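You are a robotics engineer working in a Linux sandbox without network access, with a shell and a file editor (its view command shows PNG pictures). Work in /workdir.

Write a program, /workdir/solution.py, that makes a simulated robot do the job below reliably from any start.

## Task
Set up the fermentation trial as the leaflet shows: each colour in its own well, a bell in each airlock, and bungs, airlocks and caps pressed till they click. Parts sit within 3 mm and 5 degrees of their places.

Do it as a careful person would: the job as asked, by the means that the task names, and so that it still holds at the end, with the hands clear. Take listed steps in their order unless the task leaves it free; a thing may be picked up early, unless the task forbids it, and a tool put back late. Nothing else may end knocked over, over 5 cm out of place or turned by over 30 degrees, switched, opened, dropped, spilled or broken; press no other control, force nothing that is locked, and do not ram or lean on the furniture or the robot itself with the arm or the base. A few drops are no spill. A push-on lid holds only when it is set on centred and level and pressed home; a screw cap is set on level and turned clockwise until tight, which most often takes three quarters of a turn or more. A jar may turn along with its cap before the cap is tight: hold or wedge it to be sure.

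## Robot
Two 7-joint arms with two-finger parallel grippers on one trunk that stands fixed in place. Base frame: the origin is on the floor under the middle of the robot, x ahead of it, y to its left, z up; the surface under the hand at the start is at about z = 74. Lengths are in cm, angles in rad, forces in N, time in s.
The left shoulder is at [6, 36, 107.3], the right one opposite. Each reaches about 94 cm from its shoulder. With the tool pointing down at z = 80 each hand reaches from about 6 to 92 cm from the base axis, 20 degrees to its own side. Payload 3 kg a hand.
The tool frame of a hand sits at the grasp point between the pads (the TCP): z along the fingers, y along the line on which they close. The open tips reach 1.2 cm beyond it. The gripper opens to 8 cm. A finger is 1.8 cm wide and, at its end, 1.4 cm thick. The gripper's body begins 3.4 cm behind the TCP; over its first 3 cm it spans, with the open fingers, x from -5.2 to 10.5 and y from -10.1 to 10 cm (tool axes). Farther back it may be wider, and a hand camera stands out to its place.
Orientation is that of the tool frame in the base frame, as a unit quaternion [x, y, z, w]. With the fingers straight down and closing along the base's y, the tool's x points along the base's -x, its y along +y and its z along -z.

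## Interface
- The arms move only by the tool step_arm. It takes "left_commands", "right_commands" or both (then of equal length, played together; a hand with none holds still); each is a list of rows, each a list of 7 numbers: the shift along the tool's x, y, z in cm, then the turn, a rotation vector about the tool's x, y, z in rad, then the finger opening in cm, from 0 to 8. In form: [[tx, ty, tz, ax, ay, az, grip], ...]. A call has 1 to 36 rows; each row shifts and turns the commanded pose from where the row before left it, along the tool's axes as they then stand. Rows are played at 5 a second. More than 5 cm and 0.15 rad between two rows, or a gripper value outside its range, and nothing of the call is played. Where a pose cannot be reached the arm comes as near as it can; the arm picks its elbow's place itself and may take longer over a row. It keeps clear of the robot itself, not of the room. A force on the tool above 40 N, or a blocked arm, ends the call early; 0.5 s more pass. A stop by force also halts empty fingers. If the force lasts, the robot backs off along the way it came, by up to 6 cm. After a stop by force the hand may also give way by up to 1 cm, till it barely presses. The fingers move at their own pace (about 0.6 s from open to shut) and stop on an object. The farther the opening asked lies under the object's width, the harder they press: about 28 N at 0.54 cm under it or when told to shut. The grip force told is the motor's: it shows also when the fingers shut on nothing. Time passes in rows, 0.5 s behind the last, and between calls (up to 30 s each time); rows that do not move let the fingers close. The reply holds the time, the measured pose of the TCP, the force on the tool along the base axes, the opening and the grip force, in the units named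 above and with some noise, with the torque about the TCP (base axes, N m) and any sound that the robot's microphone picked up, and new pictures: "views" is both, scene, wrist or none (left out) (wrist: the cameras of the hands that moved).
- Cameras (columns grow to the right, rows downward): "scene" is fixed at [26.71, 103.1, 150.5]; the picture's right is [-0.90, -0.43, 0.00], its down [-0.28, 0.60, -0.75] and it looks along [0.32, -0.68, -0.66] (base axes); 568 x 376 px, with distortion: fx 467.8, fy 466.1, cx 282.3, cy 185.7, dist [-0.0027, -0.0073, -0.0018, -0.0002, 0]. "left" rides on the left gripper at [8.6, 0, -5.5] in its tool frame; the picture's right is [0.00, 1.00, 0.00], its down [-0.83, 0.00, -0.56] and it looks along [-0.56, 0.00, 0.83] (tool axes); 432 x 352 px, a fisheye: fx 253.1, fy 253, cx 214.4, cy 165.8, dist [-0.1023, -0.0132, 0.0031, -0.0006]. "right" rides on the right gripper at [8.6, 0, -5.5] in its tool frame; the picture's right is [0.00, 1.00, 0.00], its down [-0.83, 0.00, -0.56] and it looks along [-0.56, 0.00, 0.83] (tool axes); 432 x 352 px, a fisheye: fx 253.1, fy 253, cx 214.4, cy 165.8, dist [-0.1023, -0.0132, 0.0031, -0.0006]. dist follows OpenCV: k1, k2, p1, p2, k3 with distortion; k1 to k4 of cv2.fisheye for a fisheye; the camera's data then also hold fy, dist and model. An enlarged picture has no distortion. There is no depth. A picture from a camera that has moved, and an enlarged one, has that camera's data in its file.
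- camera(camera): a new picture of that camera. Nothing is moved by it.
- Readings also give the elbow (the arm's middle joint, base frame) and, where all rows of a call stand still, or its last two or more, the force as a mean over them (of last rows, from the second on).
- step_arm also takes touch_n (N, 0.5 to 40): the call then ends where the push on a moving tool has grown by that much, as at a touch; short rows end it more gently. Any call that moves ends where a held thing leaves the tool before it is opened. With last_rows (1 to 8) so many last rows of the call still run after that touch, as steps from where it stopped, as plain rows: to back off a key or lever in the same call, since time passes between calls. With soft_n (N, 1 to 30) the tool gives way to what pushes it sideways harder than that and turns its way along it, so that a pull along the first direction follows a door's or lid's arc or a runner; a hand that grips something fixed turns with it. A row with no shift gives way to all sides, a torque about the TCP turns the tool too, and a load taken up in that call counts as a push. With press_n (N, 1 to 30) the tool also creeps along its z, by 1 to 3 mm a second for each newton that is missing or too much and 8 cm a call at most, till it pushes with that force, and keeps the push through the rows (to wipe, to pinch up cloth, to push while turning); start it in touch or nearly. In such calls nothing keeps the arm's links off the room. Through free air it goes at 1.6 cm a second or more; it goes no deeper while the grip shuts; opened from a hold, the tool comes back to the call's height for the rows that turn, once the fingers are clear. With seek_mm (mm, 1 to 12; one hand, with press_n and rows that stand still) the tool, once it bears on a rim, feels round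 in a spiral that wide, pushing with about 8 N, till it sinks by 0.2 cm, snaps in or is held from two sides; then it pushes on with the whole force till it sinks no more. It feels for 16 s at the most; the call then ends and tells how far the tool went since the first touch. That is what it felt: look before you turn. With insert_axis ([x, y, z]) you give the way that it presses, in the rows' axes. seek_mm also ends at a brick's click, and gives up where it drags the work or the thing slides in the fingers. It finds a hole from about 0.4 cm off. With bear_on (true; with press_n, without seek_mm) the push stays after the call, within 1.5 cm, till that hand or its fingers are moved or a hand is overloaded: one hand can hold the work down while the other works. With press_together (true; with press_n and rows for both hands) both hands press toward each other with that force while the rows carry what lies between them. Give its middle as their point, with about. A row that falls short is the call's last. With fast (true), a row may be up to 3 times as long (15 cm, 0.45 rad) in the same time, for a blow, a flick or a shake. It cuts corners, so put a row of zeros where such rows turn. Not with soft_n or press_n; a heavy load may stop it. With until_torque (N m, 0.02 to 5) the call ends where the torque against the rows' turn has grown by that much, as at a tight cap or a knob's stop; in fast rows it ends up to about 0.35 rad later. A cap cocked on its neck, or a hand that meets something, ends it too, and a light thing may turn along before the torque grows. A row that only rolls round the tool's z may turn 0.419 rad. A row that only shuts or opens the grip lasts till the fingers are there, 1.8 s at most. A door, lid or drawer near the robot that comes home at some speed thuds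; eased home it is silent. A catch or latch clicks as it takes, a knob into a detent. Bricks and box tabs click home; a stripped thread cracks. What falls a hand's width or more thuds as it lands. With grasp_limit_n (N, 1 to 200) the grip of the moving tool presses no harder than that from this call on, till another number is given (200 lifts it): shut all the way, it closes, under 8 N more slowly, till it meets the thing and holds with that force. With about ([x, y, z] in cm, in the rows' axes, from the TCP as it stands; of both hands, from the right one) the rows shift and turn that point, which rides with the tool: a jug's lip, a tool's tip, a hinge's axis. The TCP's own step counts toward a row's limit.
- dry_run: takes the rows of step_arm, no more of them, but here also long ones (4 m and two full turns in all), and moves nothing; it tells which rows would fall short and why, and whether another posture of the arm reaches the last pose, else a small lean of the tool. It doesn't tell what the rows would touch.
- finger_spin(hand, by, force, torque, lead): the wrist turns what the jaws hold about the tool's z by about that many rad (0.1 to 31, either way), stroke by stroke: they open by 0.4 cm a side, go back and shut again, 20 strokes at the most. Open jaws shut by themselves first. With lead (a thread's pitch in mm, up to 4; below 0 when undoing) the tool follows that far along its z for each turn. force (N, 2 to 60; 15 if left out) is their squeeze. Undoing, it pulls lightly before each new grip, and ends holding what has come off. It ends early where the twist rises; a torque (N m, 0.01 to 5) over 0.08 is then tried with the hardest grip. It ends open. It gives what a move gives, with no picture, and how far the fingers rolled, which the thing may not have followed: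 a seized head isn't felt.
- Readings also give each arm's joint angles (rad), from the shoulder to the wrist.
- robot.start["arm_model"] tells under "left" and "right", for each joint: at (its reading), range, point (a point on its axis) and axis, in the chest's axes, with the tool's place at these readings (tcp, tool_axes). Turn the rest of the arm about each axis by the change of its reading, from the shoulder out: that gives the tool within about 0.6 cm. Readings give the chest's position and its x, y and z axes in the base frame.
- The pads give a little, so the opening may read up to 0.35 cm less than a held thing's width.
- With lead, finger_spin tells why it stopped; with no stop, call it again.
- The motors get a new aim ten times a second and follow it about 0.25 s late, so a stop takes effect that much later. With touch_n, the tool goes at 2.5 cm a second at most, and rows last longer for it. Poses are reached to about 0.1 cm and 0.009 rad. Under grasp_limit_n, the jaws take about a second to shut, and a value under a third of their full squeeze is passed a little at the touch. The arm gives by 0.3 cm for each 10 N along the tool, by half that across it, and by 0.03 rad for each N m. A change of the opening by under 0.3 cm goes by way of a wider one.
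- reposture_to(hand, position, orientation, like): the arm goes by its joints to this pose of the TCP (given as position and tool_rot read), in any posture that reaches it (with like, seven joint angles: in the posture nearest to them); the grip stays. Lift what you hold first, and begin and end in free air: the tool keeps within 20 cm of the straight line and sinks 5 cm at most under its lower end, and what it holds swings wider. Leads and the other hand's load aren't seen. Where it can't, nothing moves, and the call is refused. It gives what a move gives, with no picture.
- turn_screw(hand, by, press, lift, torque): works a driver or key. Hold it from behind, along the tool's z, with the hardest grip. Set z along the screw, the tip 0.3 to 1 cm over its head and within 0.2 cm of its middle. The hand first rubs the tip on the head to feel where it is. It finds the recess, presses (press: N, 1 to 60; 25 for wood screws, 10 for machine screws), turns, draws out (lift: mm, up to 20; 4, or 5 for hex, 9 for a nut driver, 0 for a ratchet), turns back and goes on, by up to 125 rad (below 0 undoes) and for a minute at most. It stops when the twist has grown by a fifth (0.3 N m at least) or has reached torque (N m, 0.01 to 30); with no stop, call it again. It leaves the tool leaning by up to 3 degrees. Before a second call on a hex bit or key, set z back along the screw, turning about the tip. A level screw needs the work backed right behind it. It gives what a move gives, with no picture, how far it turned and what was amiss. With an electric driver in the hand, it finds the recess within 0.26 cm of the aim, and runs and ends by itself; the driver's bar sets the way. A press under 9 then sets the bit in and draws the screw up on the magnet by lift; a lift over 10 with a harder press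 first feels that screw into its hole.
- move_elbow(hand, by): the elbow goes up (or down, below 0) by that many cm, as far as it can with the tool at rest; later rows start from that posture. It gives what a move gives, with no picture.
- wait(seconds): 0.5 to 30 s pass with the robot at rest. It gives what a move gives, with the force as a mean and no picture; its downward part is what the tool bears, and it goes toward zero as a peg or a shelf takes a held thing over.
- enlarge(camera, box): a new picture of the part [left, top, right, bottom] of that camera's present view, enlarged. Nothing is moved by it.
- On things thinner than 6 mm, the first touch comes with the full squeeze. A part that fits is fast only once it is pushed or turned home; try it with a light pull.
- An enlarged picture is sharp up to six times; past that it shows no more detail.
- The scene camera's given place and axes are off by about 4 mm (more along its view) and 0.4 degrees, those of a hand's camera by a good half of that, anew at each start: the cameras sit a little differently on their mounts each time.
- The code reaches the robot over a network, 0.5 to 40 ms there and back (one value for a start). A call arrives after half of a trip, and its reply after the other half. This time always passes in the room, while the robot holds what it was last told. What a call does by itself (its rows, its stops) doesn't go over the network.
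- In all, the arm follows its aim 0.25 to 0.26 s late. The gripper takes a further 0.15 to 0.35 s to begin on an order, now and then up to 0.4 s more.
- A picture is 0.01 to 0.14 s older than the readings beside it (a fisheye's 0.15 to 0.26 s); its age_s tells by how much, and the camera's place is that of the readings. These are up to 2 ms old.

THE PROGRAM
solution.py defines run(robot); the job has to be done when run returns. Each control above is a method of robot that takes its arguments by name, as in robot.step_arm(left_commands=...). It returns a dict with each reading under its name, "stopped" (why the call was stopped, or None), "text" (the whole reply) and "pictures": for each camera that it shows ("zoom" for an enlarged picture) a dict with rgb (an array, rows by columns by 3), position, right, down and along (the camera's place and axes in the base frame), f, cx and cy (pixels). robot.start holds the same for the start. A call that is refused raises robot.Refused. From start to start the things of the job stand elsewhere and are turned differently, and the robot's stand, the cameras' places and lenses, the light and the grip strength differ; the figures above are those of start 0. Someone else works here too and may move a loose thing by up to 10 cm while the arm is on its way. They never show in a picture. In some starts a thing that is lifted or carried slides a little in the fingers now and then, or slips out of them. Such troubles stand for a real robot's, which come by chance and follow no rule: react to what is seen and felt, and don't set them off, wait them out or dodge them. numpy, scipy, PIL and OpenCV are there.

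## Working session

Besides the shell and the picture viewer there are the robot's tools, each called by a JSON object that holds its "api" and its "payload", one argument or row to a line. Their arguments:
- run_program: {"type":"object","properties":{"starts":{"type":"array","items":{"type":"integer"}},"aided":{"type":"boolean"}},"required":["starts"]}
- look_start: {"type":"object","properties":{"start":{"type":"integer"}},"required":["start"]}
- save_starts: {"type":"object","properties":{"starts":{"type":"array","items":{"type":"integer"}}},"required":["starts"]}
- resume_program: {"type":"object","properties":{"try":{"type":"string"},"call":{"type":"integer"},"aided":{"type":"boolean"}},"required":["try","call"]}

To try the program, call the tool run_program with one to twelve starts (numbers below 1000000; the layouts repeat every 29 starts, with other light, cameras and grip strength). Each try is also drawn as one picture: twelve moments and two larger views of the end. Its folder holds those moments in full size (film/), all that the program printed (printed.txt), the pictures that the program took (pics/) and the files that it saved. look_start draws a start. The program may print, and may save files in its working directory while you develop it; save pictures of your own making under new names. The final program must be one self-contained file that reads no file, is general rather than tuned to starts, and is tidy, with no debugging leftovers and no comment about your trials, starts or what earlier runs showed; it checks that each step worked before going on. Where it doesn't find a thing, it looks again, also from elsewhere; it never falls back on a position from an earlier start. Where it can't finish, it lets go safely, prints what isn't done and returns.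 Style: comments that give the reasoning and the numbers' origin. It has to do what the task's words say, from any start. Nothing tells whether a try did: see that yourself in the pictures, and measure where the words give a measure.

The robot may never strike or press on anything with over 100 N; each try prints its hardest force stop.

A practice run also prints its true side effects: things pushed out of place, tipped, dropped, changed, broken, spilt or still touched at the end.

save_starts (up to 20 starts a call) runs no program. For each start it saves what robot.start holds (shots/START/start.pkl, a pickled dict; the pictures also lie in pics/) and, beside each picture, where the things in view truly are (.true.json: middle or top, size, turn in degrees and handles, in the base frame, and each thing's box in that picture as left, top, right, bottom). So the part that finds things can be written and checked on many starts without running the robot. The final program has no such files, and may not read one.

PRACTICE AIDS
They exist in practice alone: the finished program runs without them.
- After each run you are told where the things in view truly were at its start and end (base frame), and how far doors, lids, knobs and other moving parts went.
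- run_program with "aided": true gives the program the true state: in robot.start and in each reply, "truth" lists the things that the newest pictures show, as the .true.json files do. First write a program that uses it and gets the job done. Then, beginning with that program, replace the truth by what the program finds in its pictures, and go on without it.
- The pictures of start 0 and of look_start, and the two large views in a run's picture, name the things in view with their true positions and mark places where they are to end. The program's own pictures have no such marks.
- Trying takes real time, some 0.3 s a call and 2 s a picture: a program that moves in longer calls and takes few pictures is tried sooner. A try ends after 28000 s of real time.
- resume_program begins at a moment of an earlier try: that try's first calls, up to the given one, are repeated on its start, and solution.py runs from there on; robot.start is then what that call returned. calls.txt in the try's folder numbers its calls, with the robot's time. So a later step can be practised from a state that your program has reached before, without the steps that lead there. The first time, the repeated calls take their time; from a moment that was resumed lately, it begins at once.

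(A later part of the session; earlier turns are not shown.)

View /workdir/pics/s.png

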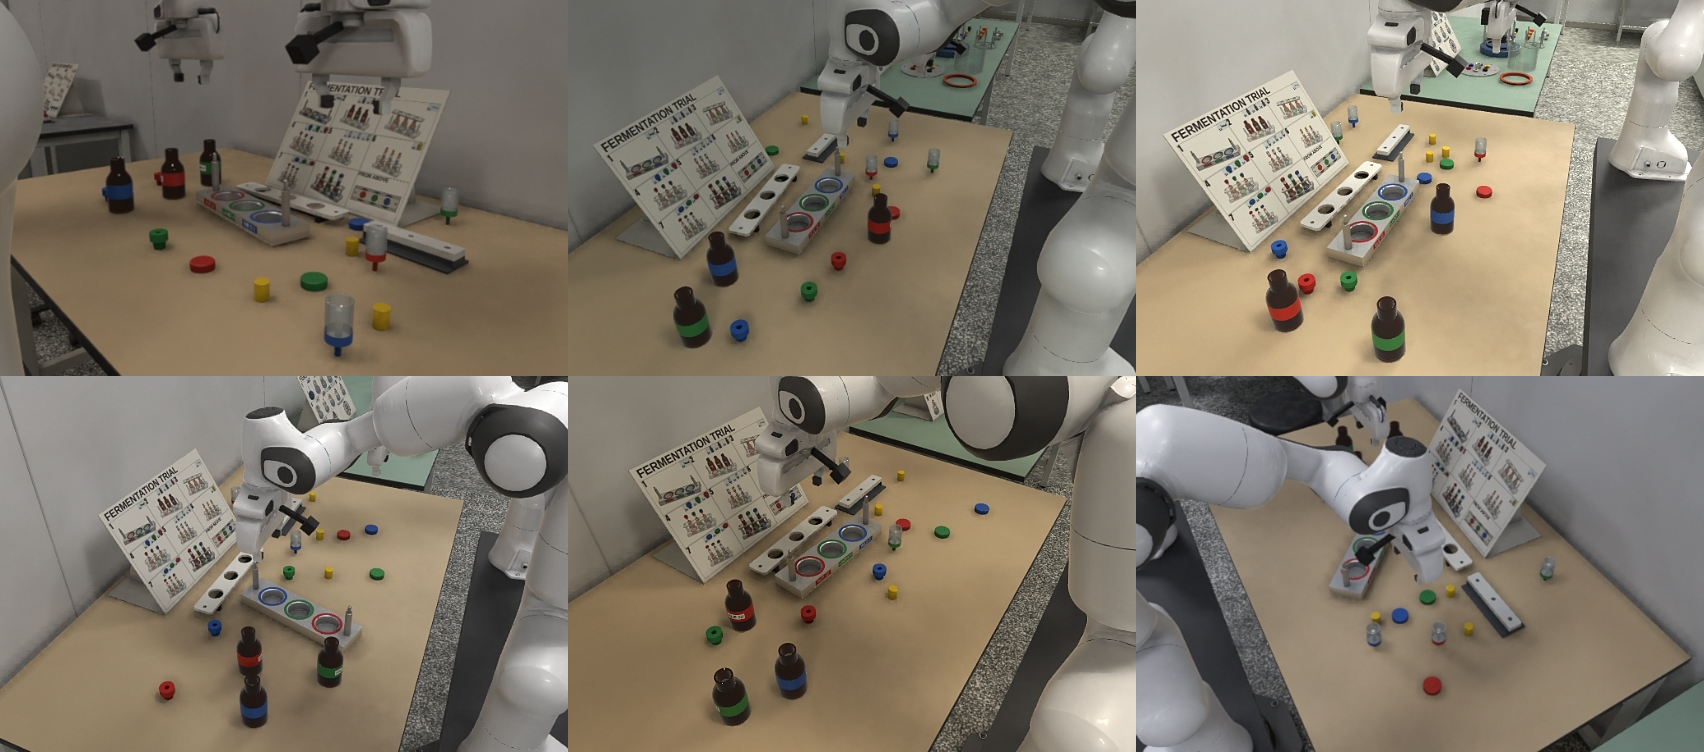

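```bash
cd /workdir/dev; ls -la . src; wc -l src/*; cat src/00_model.py
```

```text
.:
total 96
drwxr-xr-x 3 agent agent 4096 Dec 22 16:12 .
drwxr-xr-x 7 agent agent 4096 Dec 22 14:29 ..
-rw-r--r-- 1 agent agent 2886 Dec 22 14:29 base.py
-rw-r--r-- 1 agent agent  214 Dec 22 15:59 build.py
-rw-r--r-- 1 agent agent  176 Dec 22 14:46 cal.npy
-rw-r--r-- 1 agent agent 1826 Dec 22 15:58 dims.py
-rw-r--r-- 1 agent agent 1492 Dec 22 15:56 lib.py
-rw-r--r-- 1 agent agent  576 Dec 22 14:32 m1.py
-rw-r--r-- 1 agent agent 2522 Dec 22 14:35 m2.py
-rw-r--r-- 1 agent agent 2545 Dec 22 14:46 m3.py
-rw-r--r-- 1 agent agent 1129 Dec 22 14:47 m4.py
-rw-r--r-- 1 agent agent 2775 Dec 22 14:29 meas.py
-rw-r--r-- 1 agent agent  689 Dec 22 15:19 show.py
drwxr-xr-x 2 agent agent 4096 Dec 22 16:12 src
-rw-r--r-- 1 agent agent  273 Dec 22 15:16 sv.py
-rw-r--r-- 1 agent agent  177 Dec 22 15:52 t1.py
-rw-r--r-- 1 agent agent 1097 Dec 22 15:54 t2.py
-rw-r--r-- 1 agent agent 1135 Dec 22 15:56 t3.py
-rw-r--r-- 1 agent agent 1124 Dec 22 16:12 t4.py
-rw-r--r-- 1 agent agent  318 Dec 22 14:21 tile.py
-rw-r--r-- 1 agent agent  682 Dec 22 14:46 top.py
-rw-r--r-- 1 agent agent  924 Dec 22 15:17 truth.py
-rw-r--r-- 1 agent agent 2193 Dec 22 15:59 x_kin.py
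-rw-r--r-- 1 agent agent 3285 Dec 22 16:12 x_log.py

src:
total 92
drwxr-xr-x 2 agent agent  4096 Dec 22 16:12 .
drwxr-xr-x 3 agent agent  4096 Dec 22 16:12 ..
-rw-r--r-- 1 agent agent  8105 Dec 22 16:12 00_model.py
-rw-r--r-- 1 agent agent  5102 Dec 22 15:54 10_vision.py
-rw-r--r-- 1 agent agent 12205 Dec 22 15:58 20_find.py
-rw-r--r-- 1 agent agent 10752 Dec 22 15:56 30_measure.py
-rw-r--r-- 1 agent agent 11635 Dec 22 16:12 40_arm.py
-rw-r--r-- 1 agent agent  6698 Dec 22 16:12 50_plan.py
-rw-r--r-- 1 agent agent 22603 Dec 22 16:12 60_job.py
  205 src/00_model.py
  109 src/10_vision.py
  246 src/20_find.py
  192 src/30_measure.py
  236 src/40_arm.py
  132 src/50_plan.py
  453 src/60_job.py
 1573 total
"""Sets up the fermentation trial: bottles, neck plate, bungs, airlocks, bells and caps.

The hand cameras survey the table and are calibrated on the block's rings.  Each part is
then measured at close range, picked up, measured again in the fingers together with its
seat, lowered by touch and checked.  Lengths are in cm, forces in N, angles in rad unless
named as degrees; a pose is a 4 x 4 matrix.
"""
import copy
import itertools
from collections import namedtuple

import cv2
import numpy as np
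from scipy import ndimage
from scipy.spatial.transform import Rotation


# ---------------------------------------------------------------- poses

def shift(x=0.0, y=0.0, z=0.0):
    pose = np.eye(4)
    pose[:3, 3] = x, y, z
    return pose


def motion(position, rotation_vector):
    pose = shift(*position)
    pose[:3, :3] = Rotation.from_rotvec(rotation_vector).as_matrix()
    return pose


def turn(axis, degrees):
    return motion((0, 0, 0), np.radians(degrees) * np.eye(3)["xyz".index(axis)])


def carry(pose, points):
    """Points given in the frame of a pose (or of a stack of poses), in the outer frame."""
    return points @ np.swapaxes(pose[..., :3, :3], -1, -2) + pose[..., None, :3, 3]


def local(pose, points):
    return (points - pose[:3, 3]) @ pose[:3, :3]


def rotation_vector(pose):
    return Rotation.from_matrix(pose[..., :3, :3]).as_rotvec()


def norm(vectors):
    return np.linalg.norm(vectors, axis=-1)


def unit(vectors):
    return vectors / np.maximum(norm(vectors), 1e-9)[..., None]


def dot(a, b):
    return (a * b).sum(-1)


def circle(count):
    angle = np.arange(count) * 2 * np.pi / count
    return np.stack([np.cos(angle), np.sin(angle), np.zeros(count)], 1)


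UP = np.array([0.0, 0.0, 1.0])
FINGERS_DOWN = turn("y", 180)


# ---------------------------------------------------------------- the things
# Sizes of the kit are measured in calibrated close-ups.  A thing's frame lies in the
# middle of its underside, z up, x along its length.

TABLE_Z = 74.0  # given with the task

# What a pixel can show.  TINT stands for a part's own colour, CLEAR for see-through plastic.
WOOD, RED, GREEN, BLUE, YELLOW, PALE, DARK, HIDDEN, TINT, CLEAR = range(10)
COLOUR_NAMES = {RED: "red", GREEN: "green", BLUE: "blue", YELLOW: "yellow"}

# Round parts: (radius, height, material of the face that begins there), bottom to top.
PROFILES = {
    "bottle": [(0, 0, DARK), (2.63, 0, DARK), (2.8, 0.3, DARK), (2.81, 3.38, TINT),
               (2.81, 6.42, DARK), (2.8, 6.6, DARK), (2.55, 7.7, DARK), (1.565, 9.1, DARK),
               (1.565, 11.75, DARK), (0, 11.75, DARK)],
    "bung": [(0, 0, TINT), (1.04, 0, TINT), (1.24, 1.6, TINT), (1.647, 1.6, TINT),
             (1.647, 3.1, TINT), (0, 3.1, TINT)],
    "airlock": [(0, 0, TINT), (0.39, 0, TINT), (0.42, 2.17, TINT), (1.67, 2.17, TINT),
                (1.66, 3.35, CLEAR), (1.64, 7.35, CLEAR), (1.37, 7.35, CLEAR), (0, 7.35, CLEAR)],
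    "bell": [(0, 0, TINT), (1.12, 0, TINT), (1.12, 2.77, TINT), (1.0, 2.89, TINT), (0, 2.89, TINT)],
    "cap": [(0, 0, TINT), (2.055, 0, TINT), (2.05, 1.27, TINT), (1.92, 1.4, TINT), (0, 1.4, TINT)],
}
PROFILES = {kind: np.array(profile) for kind, profile in PROFILES.items()}

WELLS = (-8.5, 0.0, 8.5)       # along the block; the plate's neck holes match them
PINS = (-14.2, 14.2)
BLOCK_TOP = 3.0
RING = (3.135, 3.785)          # inner and outer radius of the colour ring round a well
PLATE = (15.7, 2.75, 0.8)      # half length, half width, thickness
NECK_HOLE, PIN_HOLE = 2.01, 0.43
STAND_TOP = 1.6
SHEET = turn("x", 60)          # the leaflet leans back by 30 degrees

# A box whose upright edges are rounded; with full rounding it is a cylinder.
Solid = namedtuple("Solid", "pose half rounding")


def box(x, y, z):
    spans = np.array([x, y, z], float)
    return Solid(shift(*spans.mean(1)), np.ptp(spans, axis=1) / 2, 0.0)


def cylinder(radius, bottom, top, x=0.0):
    return box((x - radius, x + radius), (-radius, radius), (bottom, top))._replace(rounding=radius)


def placed(pose, solids):
    return [solid._replace(pose=pose @ solid.pose) for solid in solids]


def distance(solid, points):
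    """How far points lie outside a solid (0 inside it)."""
    over = np.abs(local(solid.pose, points)) - solid.half
    side = np.hypot(np.maximum(over[..., 0] + solid.rounding, 0),
                    np.maximum(over[..., 1] + solid.rounding, 0)) - solid.rounding
    return np.hypot(np.maximum(side, 0), np.maximum(over[..., 2], 0))


def blocked(solids, eye, rays, margin, reach=np.inf):
    """Which rays from the eye pass within margin of a solid before they have gone reach."""
    hit = np.zeros(rays.shape[:-1], bool)
    for solid in solids:
        origin, along = local(solid.pose, eye), rays @ solid.pose[:3, :3] + 1e-9
        first, second = ((side * (solid.half + margin) - origin) / along for side in (-1, 1))
        enter = np.maximum(np.minimum(first, second).max(-1), 0)
        leave = np.minimum(np.maximum(first, second).min(-1), reach)
        crossing = (leave > enter) & ~hit
        steps = np.linspace(enter[crossing], leave[crossing], 9, axis=-1)[..., None]
        hit[crossing] = distance(solid, eye + rays[crossing][:, None] * steps).min(-1) <= margin
    return hit


SOLIDS = {
    "bottle": [cylinder(2.8, 0, 7.6), cylinder(2.2, 7.6, 8.7), cylinder(1.6, 8.7, 11.75)],
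    "bung": [cylinder(1.2, 0, 1.6), cylinder(1.65, 1.6, 3.1)],
    "airlock": [cylinder(0.43, 0, 2.2), cylinder(1.65, 2.2, 7.35)],
    "bell": [cylinder(1.12, 0, 2.9)],
    "cap": [cylinder(2.06, 0, 1.4)],
    "plate": [box((-15.7, 15.7), (-2.75, 2.75), (0, 0.8))],
    "stand": [box((-11.8, 11.8), (-3.8, 3.8), (0, STAND_TOP))],
    "block": [box((-16, 16), (-4.4, 4.4), (0, BLOCK_TOP))] + [cylinder(0.8, 3, 11.8, x) for x in PINS],
    "canopy": [box((-60, 60), (-100, 100), (0, 12))],     # stands in for parts not yet found
    "rack": [box((-9.5, 9.5), (-3.3, 3.3), (0, 0.8)), box((-9.5, 9.5), (-2.1, 2.1), (0, 3.3))],
    # The leaflet's frame lies on its lower edge, y to the back; behind it are its prop and the wall.
    "leaflet": placed(SHEET, [box((-21.3, 21.3), (0, 30.5), (-25, 0))])
    + [box((-90, 90), (20, 40), (0, 80))],
}


class Thing:
    def __init__(self, kind, colour=None, pose=None):
        self.kind, self.colour, self.pose = kind, colour, pose
        self.rings = ()     # of the block: the wells' colours
        self.score = 0.0    # how well it matched the pictures when it was found

    def __str__(self):
        return f"{COLOUR_NAMES[self.colour]} {self.kind}" if self.colour else self.kind

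    def at(self, pose):
        twin = copy.copy(self)
        twin.pose = pose
        return twin

    def solids(self):
        return placed(self.pose, SOLIDS[self.kind])

    def height(self):
        return max(solid.pose[2, 3] + solid.half[2] for solid in SOLIDS[self.kind])

    def middle(self):
        return (self.pose @ shift(z=self.height() / 2))[:3, 3]


def resting(kind, attitude, heading=0.0):
    """Pose of a round part that rests on the table with its middle over the origin."""
    radius, height, _ = PROFILES[kind].max(0)
    tip, middle = {"upright": (0, height / 2), "lying": (90, radius), "inverted": (180, height / 2)}[attitude]
    return shift(z=TABLE_Z + middle) @ turn("z", heading) @ turn("y", tip) @ shift(z=-height / 2)


# ---------------------------------------------------------------- the hand (tool frame)
# From the task's figures, narrowed where the scene camera shows the hand to be slimmer.

TIP, FINGER_HALF_WIDTH = 1.2, 0.9
HAND_BODY = [box((-3.2, 3.2), (-10.3, 10.3), (-15.5, -3.4)),
             box((-5.4, -3.0), (-3.0, 3.0), (-15.5, -5.0)),     # cable
             box((3.0, 11.7), (-1.8, 1.8), (-12.0, -4.3))]      # camera
CAMERA_PLACE = np.array([8.6, 0.0, -5.5])
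CAMERA_SIGHT = np.array([-0.56, 0.0, 0.83])


def finger_solids(opening):
    pad = opening / 2
    return [box((-wide, wide), (side * pad, side * (pad + thick)), span)
            for side in (-1, 1)
            for wide, thick, span in ((FINGER_HALF_WIDTH, 1.4, (-1.0, TIP)), (1.05, 2.65, (-3.7, -1.0)))]
```

```bash
cd /workdir/dev; cat src/10_vision.py src/20_find.py
```

```text
# ---------------------------------------------------------------- pictures

WOOD_COLOUR = np.array([150, 128, 95], np.float32)   # pictures are scaled to show the table so


def hues(rgb):
    """How strongly pixels show each colour; 1 is where it mixes half and half with the table."""
    red, green, blue = np.moveaxis(rgb / np.maximum(rgb.sum(-1, keepdims=True), 1.0), -1, 0)
    return {RED: (red - green - 0.67 * (green - blue)) / 0.13,
            GREEN: (green - np.maximum(red, blue)) / 0.05,
            BLUE: (blue - np.maximum(red, green)) / 0.05,
            YELLOW: (np.minimum(red, green) - blue - 0.09) / 0.11,
            WOOD: (red - blue) / 0.085}


def classify(rgb):
    hue, brightest = hues(rgb), rgb.max(-1)
    dim = brightest < 58
    # Dim pixels need twice the hue: the brown bottles have a faint one of their own.
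    tests = {colour: (hue[colour] > 1 + dim) & (brightest > 24) for colour in COLOUR_NAMES}
    tests.update({DARK: dim, WOOD: hue[WOOD] > 1})
    return np.select(list(tests.values()), list(tests), PALE).astype(np.uint8)


class Camera:
    """What is learnt about a hand camera: its error on the mount and its colour gain."""

    def __init__(self):
        self.correction = np.eye(4)
        self.gain = np.ones(3, np.float32)

    def balance(self, views):
        """Scale the colours so that the table, which fills most of a survey, looks typical."""
        pixels = np.concatenate([view.raw[40:220:4, 80:350:4].reshape(-1, 3) for view in views])
        for _ in range(2):
            wood = pixels[classify(pixels * self.gain) == WOOD]
            self.gain = WOOD_COLOUR / np.median(wood, 0)


class View:
    """A picture from a hand camera, with the hand's pose and opening at that moment."""

    def __init__(self, picture, camera, tool, opening):
        self.camera, self.picture, self.tool = camera, picture, tool
        self.raw = ndimage.gaussian_filter(picture["rgb"].astype(np.float32), (0.6, 0.6, 0))
        self.size = np.array(self.raw.shape[1::-1])
        self.focal = np.array([picture["f"], picture.get("fy", picture["f"])])
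        self.centre = np.array([picture["cx"], picture["cy"]])
        self.fisheye = picture.get("model") == "fisheye"
        axes = np.array([picture["right"], picture["down"], picture["along"]]).T
        self.mount = motion(picture["position"], Rotation.from_matrix(axes).as_rotvec())
        self.hand = placed(tool, finger_solids(opening) + HAND_BODY[:1])

    @property
    def pose(self):
        return self.mount @ self.camera.correction

    @property
    def eye(self):
        return self.pose[:3, 3]

    def _bend(self, angle):
        """Distance from the picture's centre, in focal lengths, of a ray at this angle."""
        if not self.fisheye:
            return np.tan(np.minimum(angle, 1.5))
        angle = np.minimum(angle, 1.3)      # the lens's polynomial folds back beyond this
        return angle * (1 + sum(k * angle ** (2 * i + 2) for i, k in enumerate(self.picture["dist"])))

    def project(self, points):
        seen = local(self.pose, points)
        angle = np.arctan2(norm(seen[..., :2]), seen[..., 2])
        return unit(seen[..., :2]) * self._bend(angle)[..., None] * self.focal + self.centre

    def rays(self, pixels):
        flat = (pixels - self.centre) / self.focal
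        angles = np.linspace(0, 1.3, 400)
        angle = np.interp(norm(flat), self._bend(angles), angles)[..., None]
        return np.concatenate([unit(flat) * np.sin(angle), np.cos(angle)], -1) @ self.pose[:3, :3].T

    def ground(self, pixels, z):
        rays = self.rays(pixels)
        return self.eye + rays * (z - self.eye[2]) / np.minimum(rays[..., 2:], -1e-3)

    def scale(self, point):
        """Pixels per cm at a point."""
        return self.focal[0] / norm(point - self.eye)

    def contains(self, pixels, border=0):
        inside = ((pixels >= border) & (pixels <= self.size - 1 - border)).all(-1)
        # A fisheye's picture ends in a black ring 0.9 focal lengths from its centre.
        return inside & (norm((pixels - self.centre) / self.focal) < (0.89 if self.fisheye else 9))

    def colours(self, pixels):
        where = pixels.astype(np.float32)
        return cv2.remap(self.raw, where[..., 0], where[..., 1], cv2.INTER_LINEAR,
                         borderMode=cv2.BORDER_REPLICATE) * self.camera.gain

    def labels(self, known=(), table=None):
        """The material in each pixel; HIDDEN where the hand, known things or the floor show."""
        coarse = np.stack(np.meshgrid(*(np.arange(1, n, 3.0) for n in self.size)), -1)
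        rays = self.rays(coarse)
        hidden = ~self.contains(coarse) | blocked(self.hand, self.eye, rays, 0.4)
        hidden |= blocked([solid for thing in known for solid in thing.solids()], self.eye, rays, 0.6)
        if table is not None:
            hidden |= table.inside(self.ground(coarse, TABLE_Z)) < 1.0
        hidden = cv2.resize(hidden.astype(np.uint8), tuple(self.size), interpolation=cv2.INTER_NEAREST)
        return np.where(hidden, np.uint8(HIDDEN), classify(self.raw * self.camera.gain))


# ---------------------------------------------------------------- finding things

MAP_STEP = 0.5
MAP_X, MAP_Y = np.arange(15, 120, MAP_STEP), np.arange(-85, 105, MAP_STEP)   # all that the arms reach
MAP = np.stack(np.meshgrid(MAP_X, MAP_Y, 0.0, indexing="ij"), -1)[:, :, 0]


def overhead(views, z, known=(), table=None):
    """Map of the level z: for each material, the share of the views that show it there."""
    votes = np.zeros((HIDDEN + 1,) + MAP.shape[:2], np.float32)
    points = MAP + z * UP
    for view in views:
        pixels = view.project(points).astype(np.float32)
        labels = cv2.remap(view.labels(known, table), pixels, None, cv2.INTER_NEAREST,
                           borderMode=cv2.BORDER_CONSTANT, borderValue=HIDDEN)
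        # Near views are sharper and less often blocked.
        votes += (labels == np.arange(HIDDEN + 1)[:, None, None]) * (30 / norm(points - view.eye)) ** 3
    return votes[:HIDDEN] / np.maximum(votes[:HIDDEN].sum(0), 1e-6)


class Table:
    """The table top's outline: the hull of the largest patch of wood."""

    def __init__(self, views):
        wood = ndimage.binary_opening(overhead(views, TABLE_Z)[WOOD] > 0.6, iterations=2)
        patches, _ = ndimage.label(wood)
        cells = np.argwhere(patches == np.bincount(patches[wood]).argmax())
        hull = cv2.fillConvexPoly(np.zeros(wood.shape, np.uint8), cv2.convexHull(cells[:, ::-1].astype(np.int32)), 1)
        self.depth = ndimage.distance_transform_edt(np.pad(hull, 1))[1:-1, 1:-1] * MAP_STEP

    def inside(self, points):
        """How far points lie within the table's edge (0 beyond it)."""
        cells = (points[..., :2] - MAP[0, 0, :2]) / MAP_STEP
        return ndimage.map_coordinates(self.depth, np.moveaxis(cells, -1, 0), order=1)


def best_match(pattern, headings):
    """Best place and heading on the maps for a pattern.

    pattern(x, y) lists (map, region, weight); the score adds up the regions' weighted means.
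    """
    span = np.arange(-26, 26.1, MAP_STEP)
    grid = np.stack(np.meshgrid(span, span, 0.0, indexing="ij"), -1)[:, :, 0]
    best = (-np.inf, None)
    for heading in headings:
        x, y, _ = np.moveaxis(local(turn("z", heading), grid), -1, 0)
        score = sum(cv2.filter2D(layer, -1, (region * weight / region.sum()).astype(np.float32),
                                 borderType=cv2.BORDER_CONSTANT) for layer, region, weight in pattern(x, y))
        if score.max() > best[0]:
            cell = np.unravel_index(score.argmax(), score.shape)
            best = (score.max(), shift(*MAP[cell][:2], TABLE_Z) @ turn("z", heading))
    return best


def within(x, y, half_length, half_width):
    return (np.abs(x) < half_length) & (np.abs(y) < half_width)


def from_wells(x, y):
    return np.min([np.hypot(x - well, y) for well in WELLS], 0)


def find_block(views, table):
    """The block, by its three rings, with their colours in the order of WELLS; or None."""
    shares = overhead(views, TABLE_Z + BLOCK_TOP, table=table)
    tinted = shares[[RED, GREEN, BLUE]].sum(0)

    def pattern(x, y):
        ring = np.abs(from_wells(x, y) - np.mean(RING)) < 0.35
        return [(tinted, ring, 0.6), (shares[PALE], within(x, y, 16, 4.4) & ~ring, 0.4)]

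    score, pose = best_match(pattern, range(0, 180, 3))
    if score < 0.45:    # plain pale ground scores 0.4
        return None
    x, y, _ = np.moveaxis(local(pose, MAP), -1, 0)
    rings = [np.abs(np.hypot(x - well, y) - np.mean(RING)) < 0.5 for well in WELLS]
    block = Thing("block", pose=pose)
    block.rings = max(itertools.permutations((RED, GREEN, BLUE)),
                      key=lambda order: sum(shares[colour][ring].sum() for colour, ring in zip(order, rings)))
    return block


def find_plate(views, known, table):
    """The plate, a pale strip with three holes, on its stand or on the table; or None."""
    matches = []
    for lift in (STAND_TOP, 0.0):
        pale = overhead(views, TABLE_Z + lift + PLATE[2], known, table)[PALE]

        def pattern(x, y):
            strip, hole = within(x, y, *PLATE[:2]), from_wells(x, y)
            return [(pale, strip & (hole > NECK_HOLE), 1.0), (pale, hole < 1.4, -0.5),
                    (pale, within(x, y, 17.5, 4.3) & ~within(x, y, 16.2, 3.3), -0.5)]

        score, pose = best_match(pattern, range(0, 180, 3))
        matches.append((score, Thing("plate", pose=shift(z=lift) @ pose)))
    score, plate = max(matches, key=lambda match: match[0])
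    return plate if score > 0.5 else None


def find_leaflet(views, known, table):
    """The leaflet, by its lower edge: paper behind it and wood before it; or None."""
    shares = overhead(views, TABLE_Z, known, table)

    def pattern(x, y):
        return [(shares[PALE], within(x, y - 3, 21, 3), 1.0), (shares[PALE], within(x, y + 1.2, 21, 1), -0.5),
                (shares[WOOD], within(np.abs(x) - 23.5, y - 1, 2, 2), 0.3)]

    score, pose = best_match(pattern, range(-135, -44, 3))    # it faces the robot
    return Thing("leaflet", pose=pose) if score > 0.6 else None


def find_rack(views, known, table):
    """The airlock rack, a pale bar that only has to be kept clear of; or None."""
    pale = overhead(views, TABLE_Z + 3.3, known, table)[PALE]
    score, pose = best_match(lambda x, y: [(pale, within(x, y, 9.5, 2), 1.0)], range(0, 180, 3))
    return Thing("rack", pose=pose) if score > 0.7 else None


def paint(part, view):
    """The part as the view would show it: a patch of materials, and its top left pixel."""
    profile = PROFILES[part.kind]
    rings = profile[:, :1, None] * circle(16) + profile[:, 1:2, None] * UP
    pixels = view.project(carry(part.pose, rings))
    border = int(0.9 * view.scale(part.middle())) + 3
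    corner = np.floor(pixels.min((0, 1))).astype(int) - border
    patch = np.zeros(np.ceil(pixels.max((0, 1)) - corner).astype(int)[::-1] + border, np.uint8)
    levels = (profile[:-1, 1] + profile[1:, 1]) / 2
    for face in np.argsort(-np.abs(levels - local(part.pose, view.eye)[2])):    # the far faces first
        material = {TINT: part.colour, CLEAR: PALE}.get(profile[face, 2], DARK)
        hull = cv2.convexHull(np.rint((pixels[face:face + 2].reshape(-1, 2) - corner) * 16).astype(np.int32))
        cv2.fillConvexPoly(patch, hull, int(material), shift=4)
    return patch, corner


def crop(labels, corner, shape):
    rows, columns = (np.arange(n) + start for n, start in zip(shape, corner[::-1]))
    outside = ((rows < 0) | (rows >= labels.shape[0]))[:, None] | (columns < 0) | (columns >= labels.shape[1])
    return np.where(outside, HIDDEN, labels.take(rows, 0, mode="clip").take(columns, 1, mode="clip"))


def likeness(part, view, labels):
    """Overlap (0 to 1) of the painted part with the picture, the view's weight, and what it shows there."""
    if not view.contains(view.project(part.middle())):
        return 0.0, 0.0, np.zeros(HIDDEN + 1)
    patch, corner = paint(part, view)
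    seen = crop(labels, corner, patch.shape)
    something = (seen != WOOD) & (seen != HIDDEN)
    body = (patch != WOOD) & (seen != HIDDEN)
    halo = (cv2.distanceTransform(np.uint8(patch == WOOD), cv2.DIST_L2, 3) < 0.8 * view.scale(part.middle()))
    # Another material than expected counts a little: blur, glints and labels cause that.
    hits = (body & (seen == patch)).sum() * 0.7 + (body & something).sum() * 0.3
    overlap = hits / max((body | (halo & something)).sum(), 1)
    weight = (body.sum() / (patch != WOOD).sum()) ** 2 * view.scale(part.middle()) ** 2
    return overlap, weight, np.bincount(seen[halo], minlength=HIDDEN + 1)


def rate(part, sights):
    overlaps, weights, counts = zip(*(likeness(part, *sight) for sight in sights))
    # The constant, a third of a full view's weight, holds back guesses from mere glimpses.
    return np.dot(overlaps, weights) / (sum(weights) + 10), sum(counts)


def patches(view, labels):
    """(centre pixel, area in square cm, count of each material) of all that is not table."""
    something = ndimage.binary_opening((labels != WOOD) & (labels != HIDDEN), iterations=2)
    marks, _ = ndimage.label(something)
    for number, window in enumerate(ndimage.find_objects(marks), 1):
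        mask = marks[window] == number
        centre = (np.argwhere(mask).mean(0) + [span.start for span in window])[::-1]
        area = mask.sum() / view.scale(view.ground(centre, TABLE_Z + 2)) ** 2
        if area > 2.0:    # half of a bell seen from above
            yield centre, area, np.bincount(labels[window][mask], minlength=HIDDEN + 1)


def attitudes(kind):
    yield resting(kind, "upright")
    if kind in ("bung", "airlock"):     # a cap or a bell has the same outline either way up
        yield resting(kind, "inverted")
    if kind != "cap":
        yield from (resting(kind, "lying", heading) for heading in range(0, 360, 30))


def guesses(view, labels):
    """For each patch in one view, the best fitting pose of each kind of part that it may be."""
    for centre, area, counts in patches(view, labels):
        colour = max(COLOUR_NAMES, key=lambda colour: counts[colour])
        main = counts.argmax()
        if main == YELLOW:
            kinds = ["bell"]
        elif main == PALE:
            kinds = ["airlock"]
        else:
            kinds = ["bottle"] if area > 24 else ["bung", "cap"] if main != DARK else []
        for kind in kinds:
            options = []
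            for rest in attitudes(kind):
                part = Thing(kind, colour, rest)
                z = part.middle()[2]
                part.pose = shift(*view.ground(centre, z)[:2]) @ rest
                for _ in range(2):      # line up the centre of what would be in sight
                    patch, corner = paint(part, view)
                    shown = np.argwhere((patch != WOOD) & (crop(labels, corner, patch.shape) != HIDDEN))
                    painted = shown.mean(0)[::-1] + corner if len(shown) else centre
                    part.pose = shift(*(view.ground(centre, z) - view.ground(painted, z))) @ part.pose
                options.append((likeness(part, view, labels)[0], part))
            # One view often cannot tell standing from lying, so upright is always kept too.
            best = max(options, key=lambda option: option[0])
            yield from (part for overlap, part in {id(o): o for o in (options[0], best)}.values() if overlap > 0.4)


def polish(part, sights):
    """Slide and turn a part to where it agrees best with all views; returns that agreement."""
    score = rate(part, sights)[0]
    for step in (0.8, 0.4, 0.2):
        moves = [shift(x=step), shift(y=step)] + ([turn("z", 20 * step)] if abs(part.pose[2, 2]) < 0.5 else [])
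        for move in moves + [np.linalg.inv(move) for move in moves]:
            about = shift(*part.middle())
            moved = part.at(about @ move @ np.linalg.inv(about) @ part.pose)
            better = rate(moved, sights)[0]
            if better > score:
                score, part.pose = better, moved.pose
    return score


def find_parts(views, known, table):
    """All round parts on the table, the surest first."""
    sights = [(view, view.labels(known, table)) for view in views]
    rated = [(*rate(part, sights), part) for sight in sights for part in guesses(*sight)]
    candidates = []
    for score, counts, part in sorted(rated, key=lambda entry: -entry[0]):
        if score < 0.25 or any(other.kind == part.kind and norm(other.middle() - part.middle()) < 2
                               and dot(other.pose[:3, 2], part.pose[:3, 2]) > 0.5 for other in candidates):
            continue
        if part.kind != "bell":     # an airlock's thin band shows its colour in few of the views
            part.colour = max((RED, GREEN, BLUE), key=lambda colour: counts[colour])
        part.score = polish(part, sights) + 0.03 * part.pose[2, 2]     # in doubt it stands upright
        candidates.append(part)
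    found = []
    for part in sorted(candidates, key=lambda part: -part.score):
        room = 0.8 * PROFILES[part.kind][:, 0].max()
        if part.score > 0.45 and all(distance(solid, part.middle()) > room
                                     for other in found for solid in other.solids()):
            found.append(part)
    return found
```

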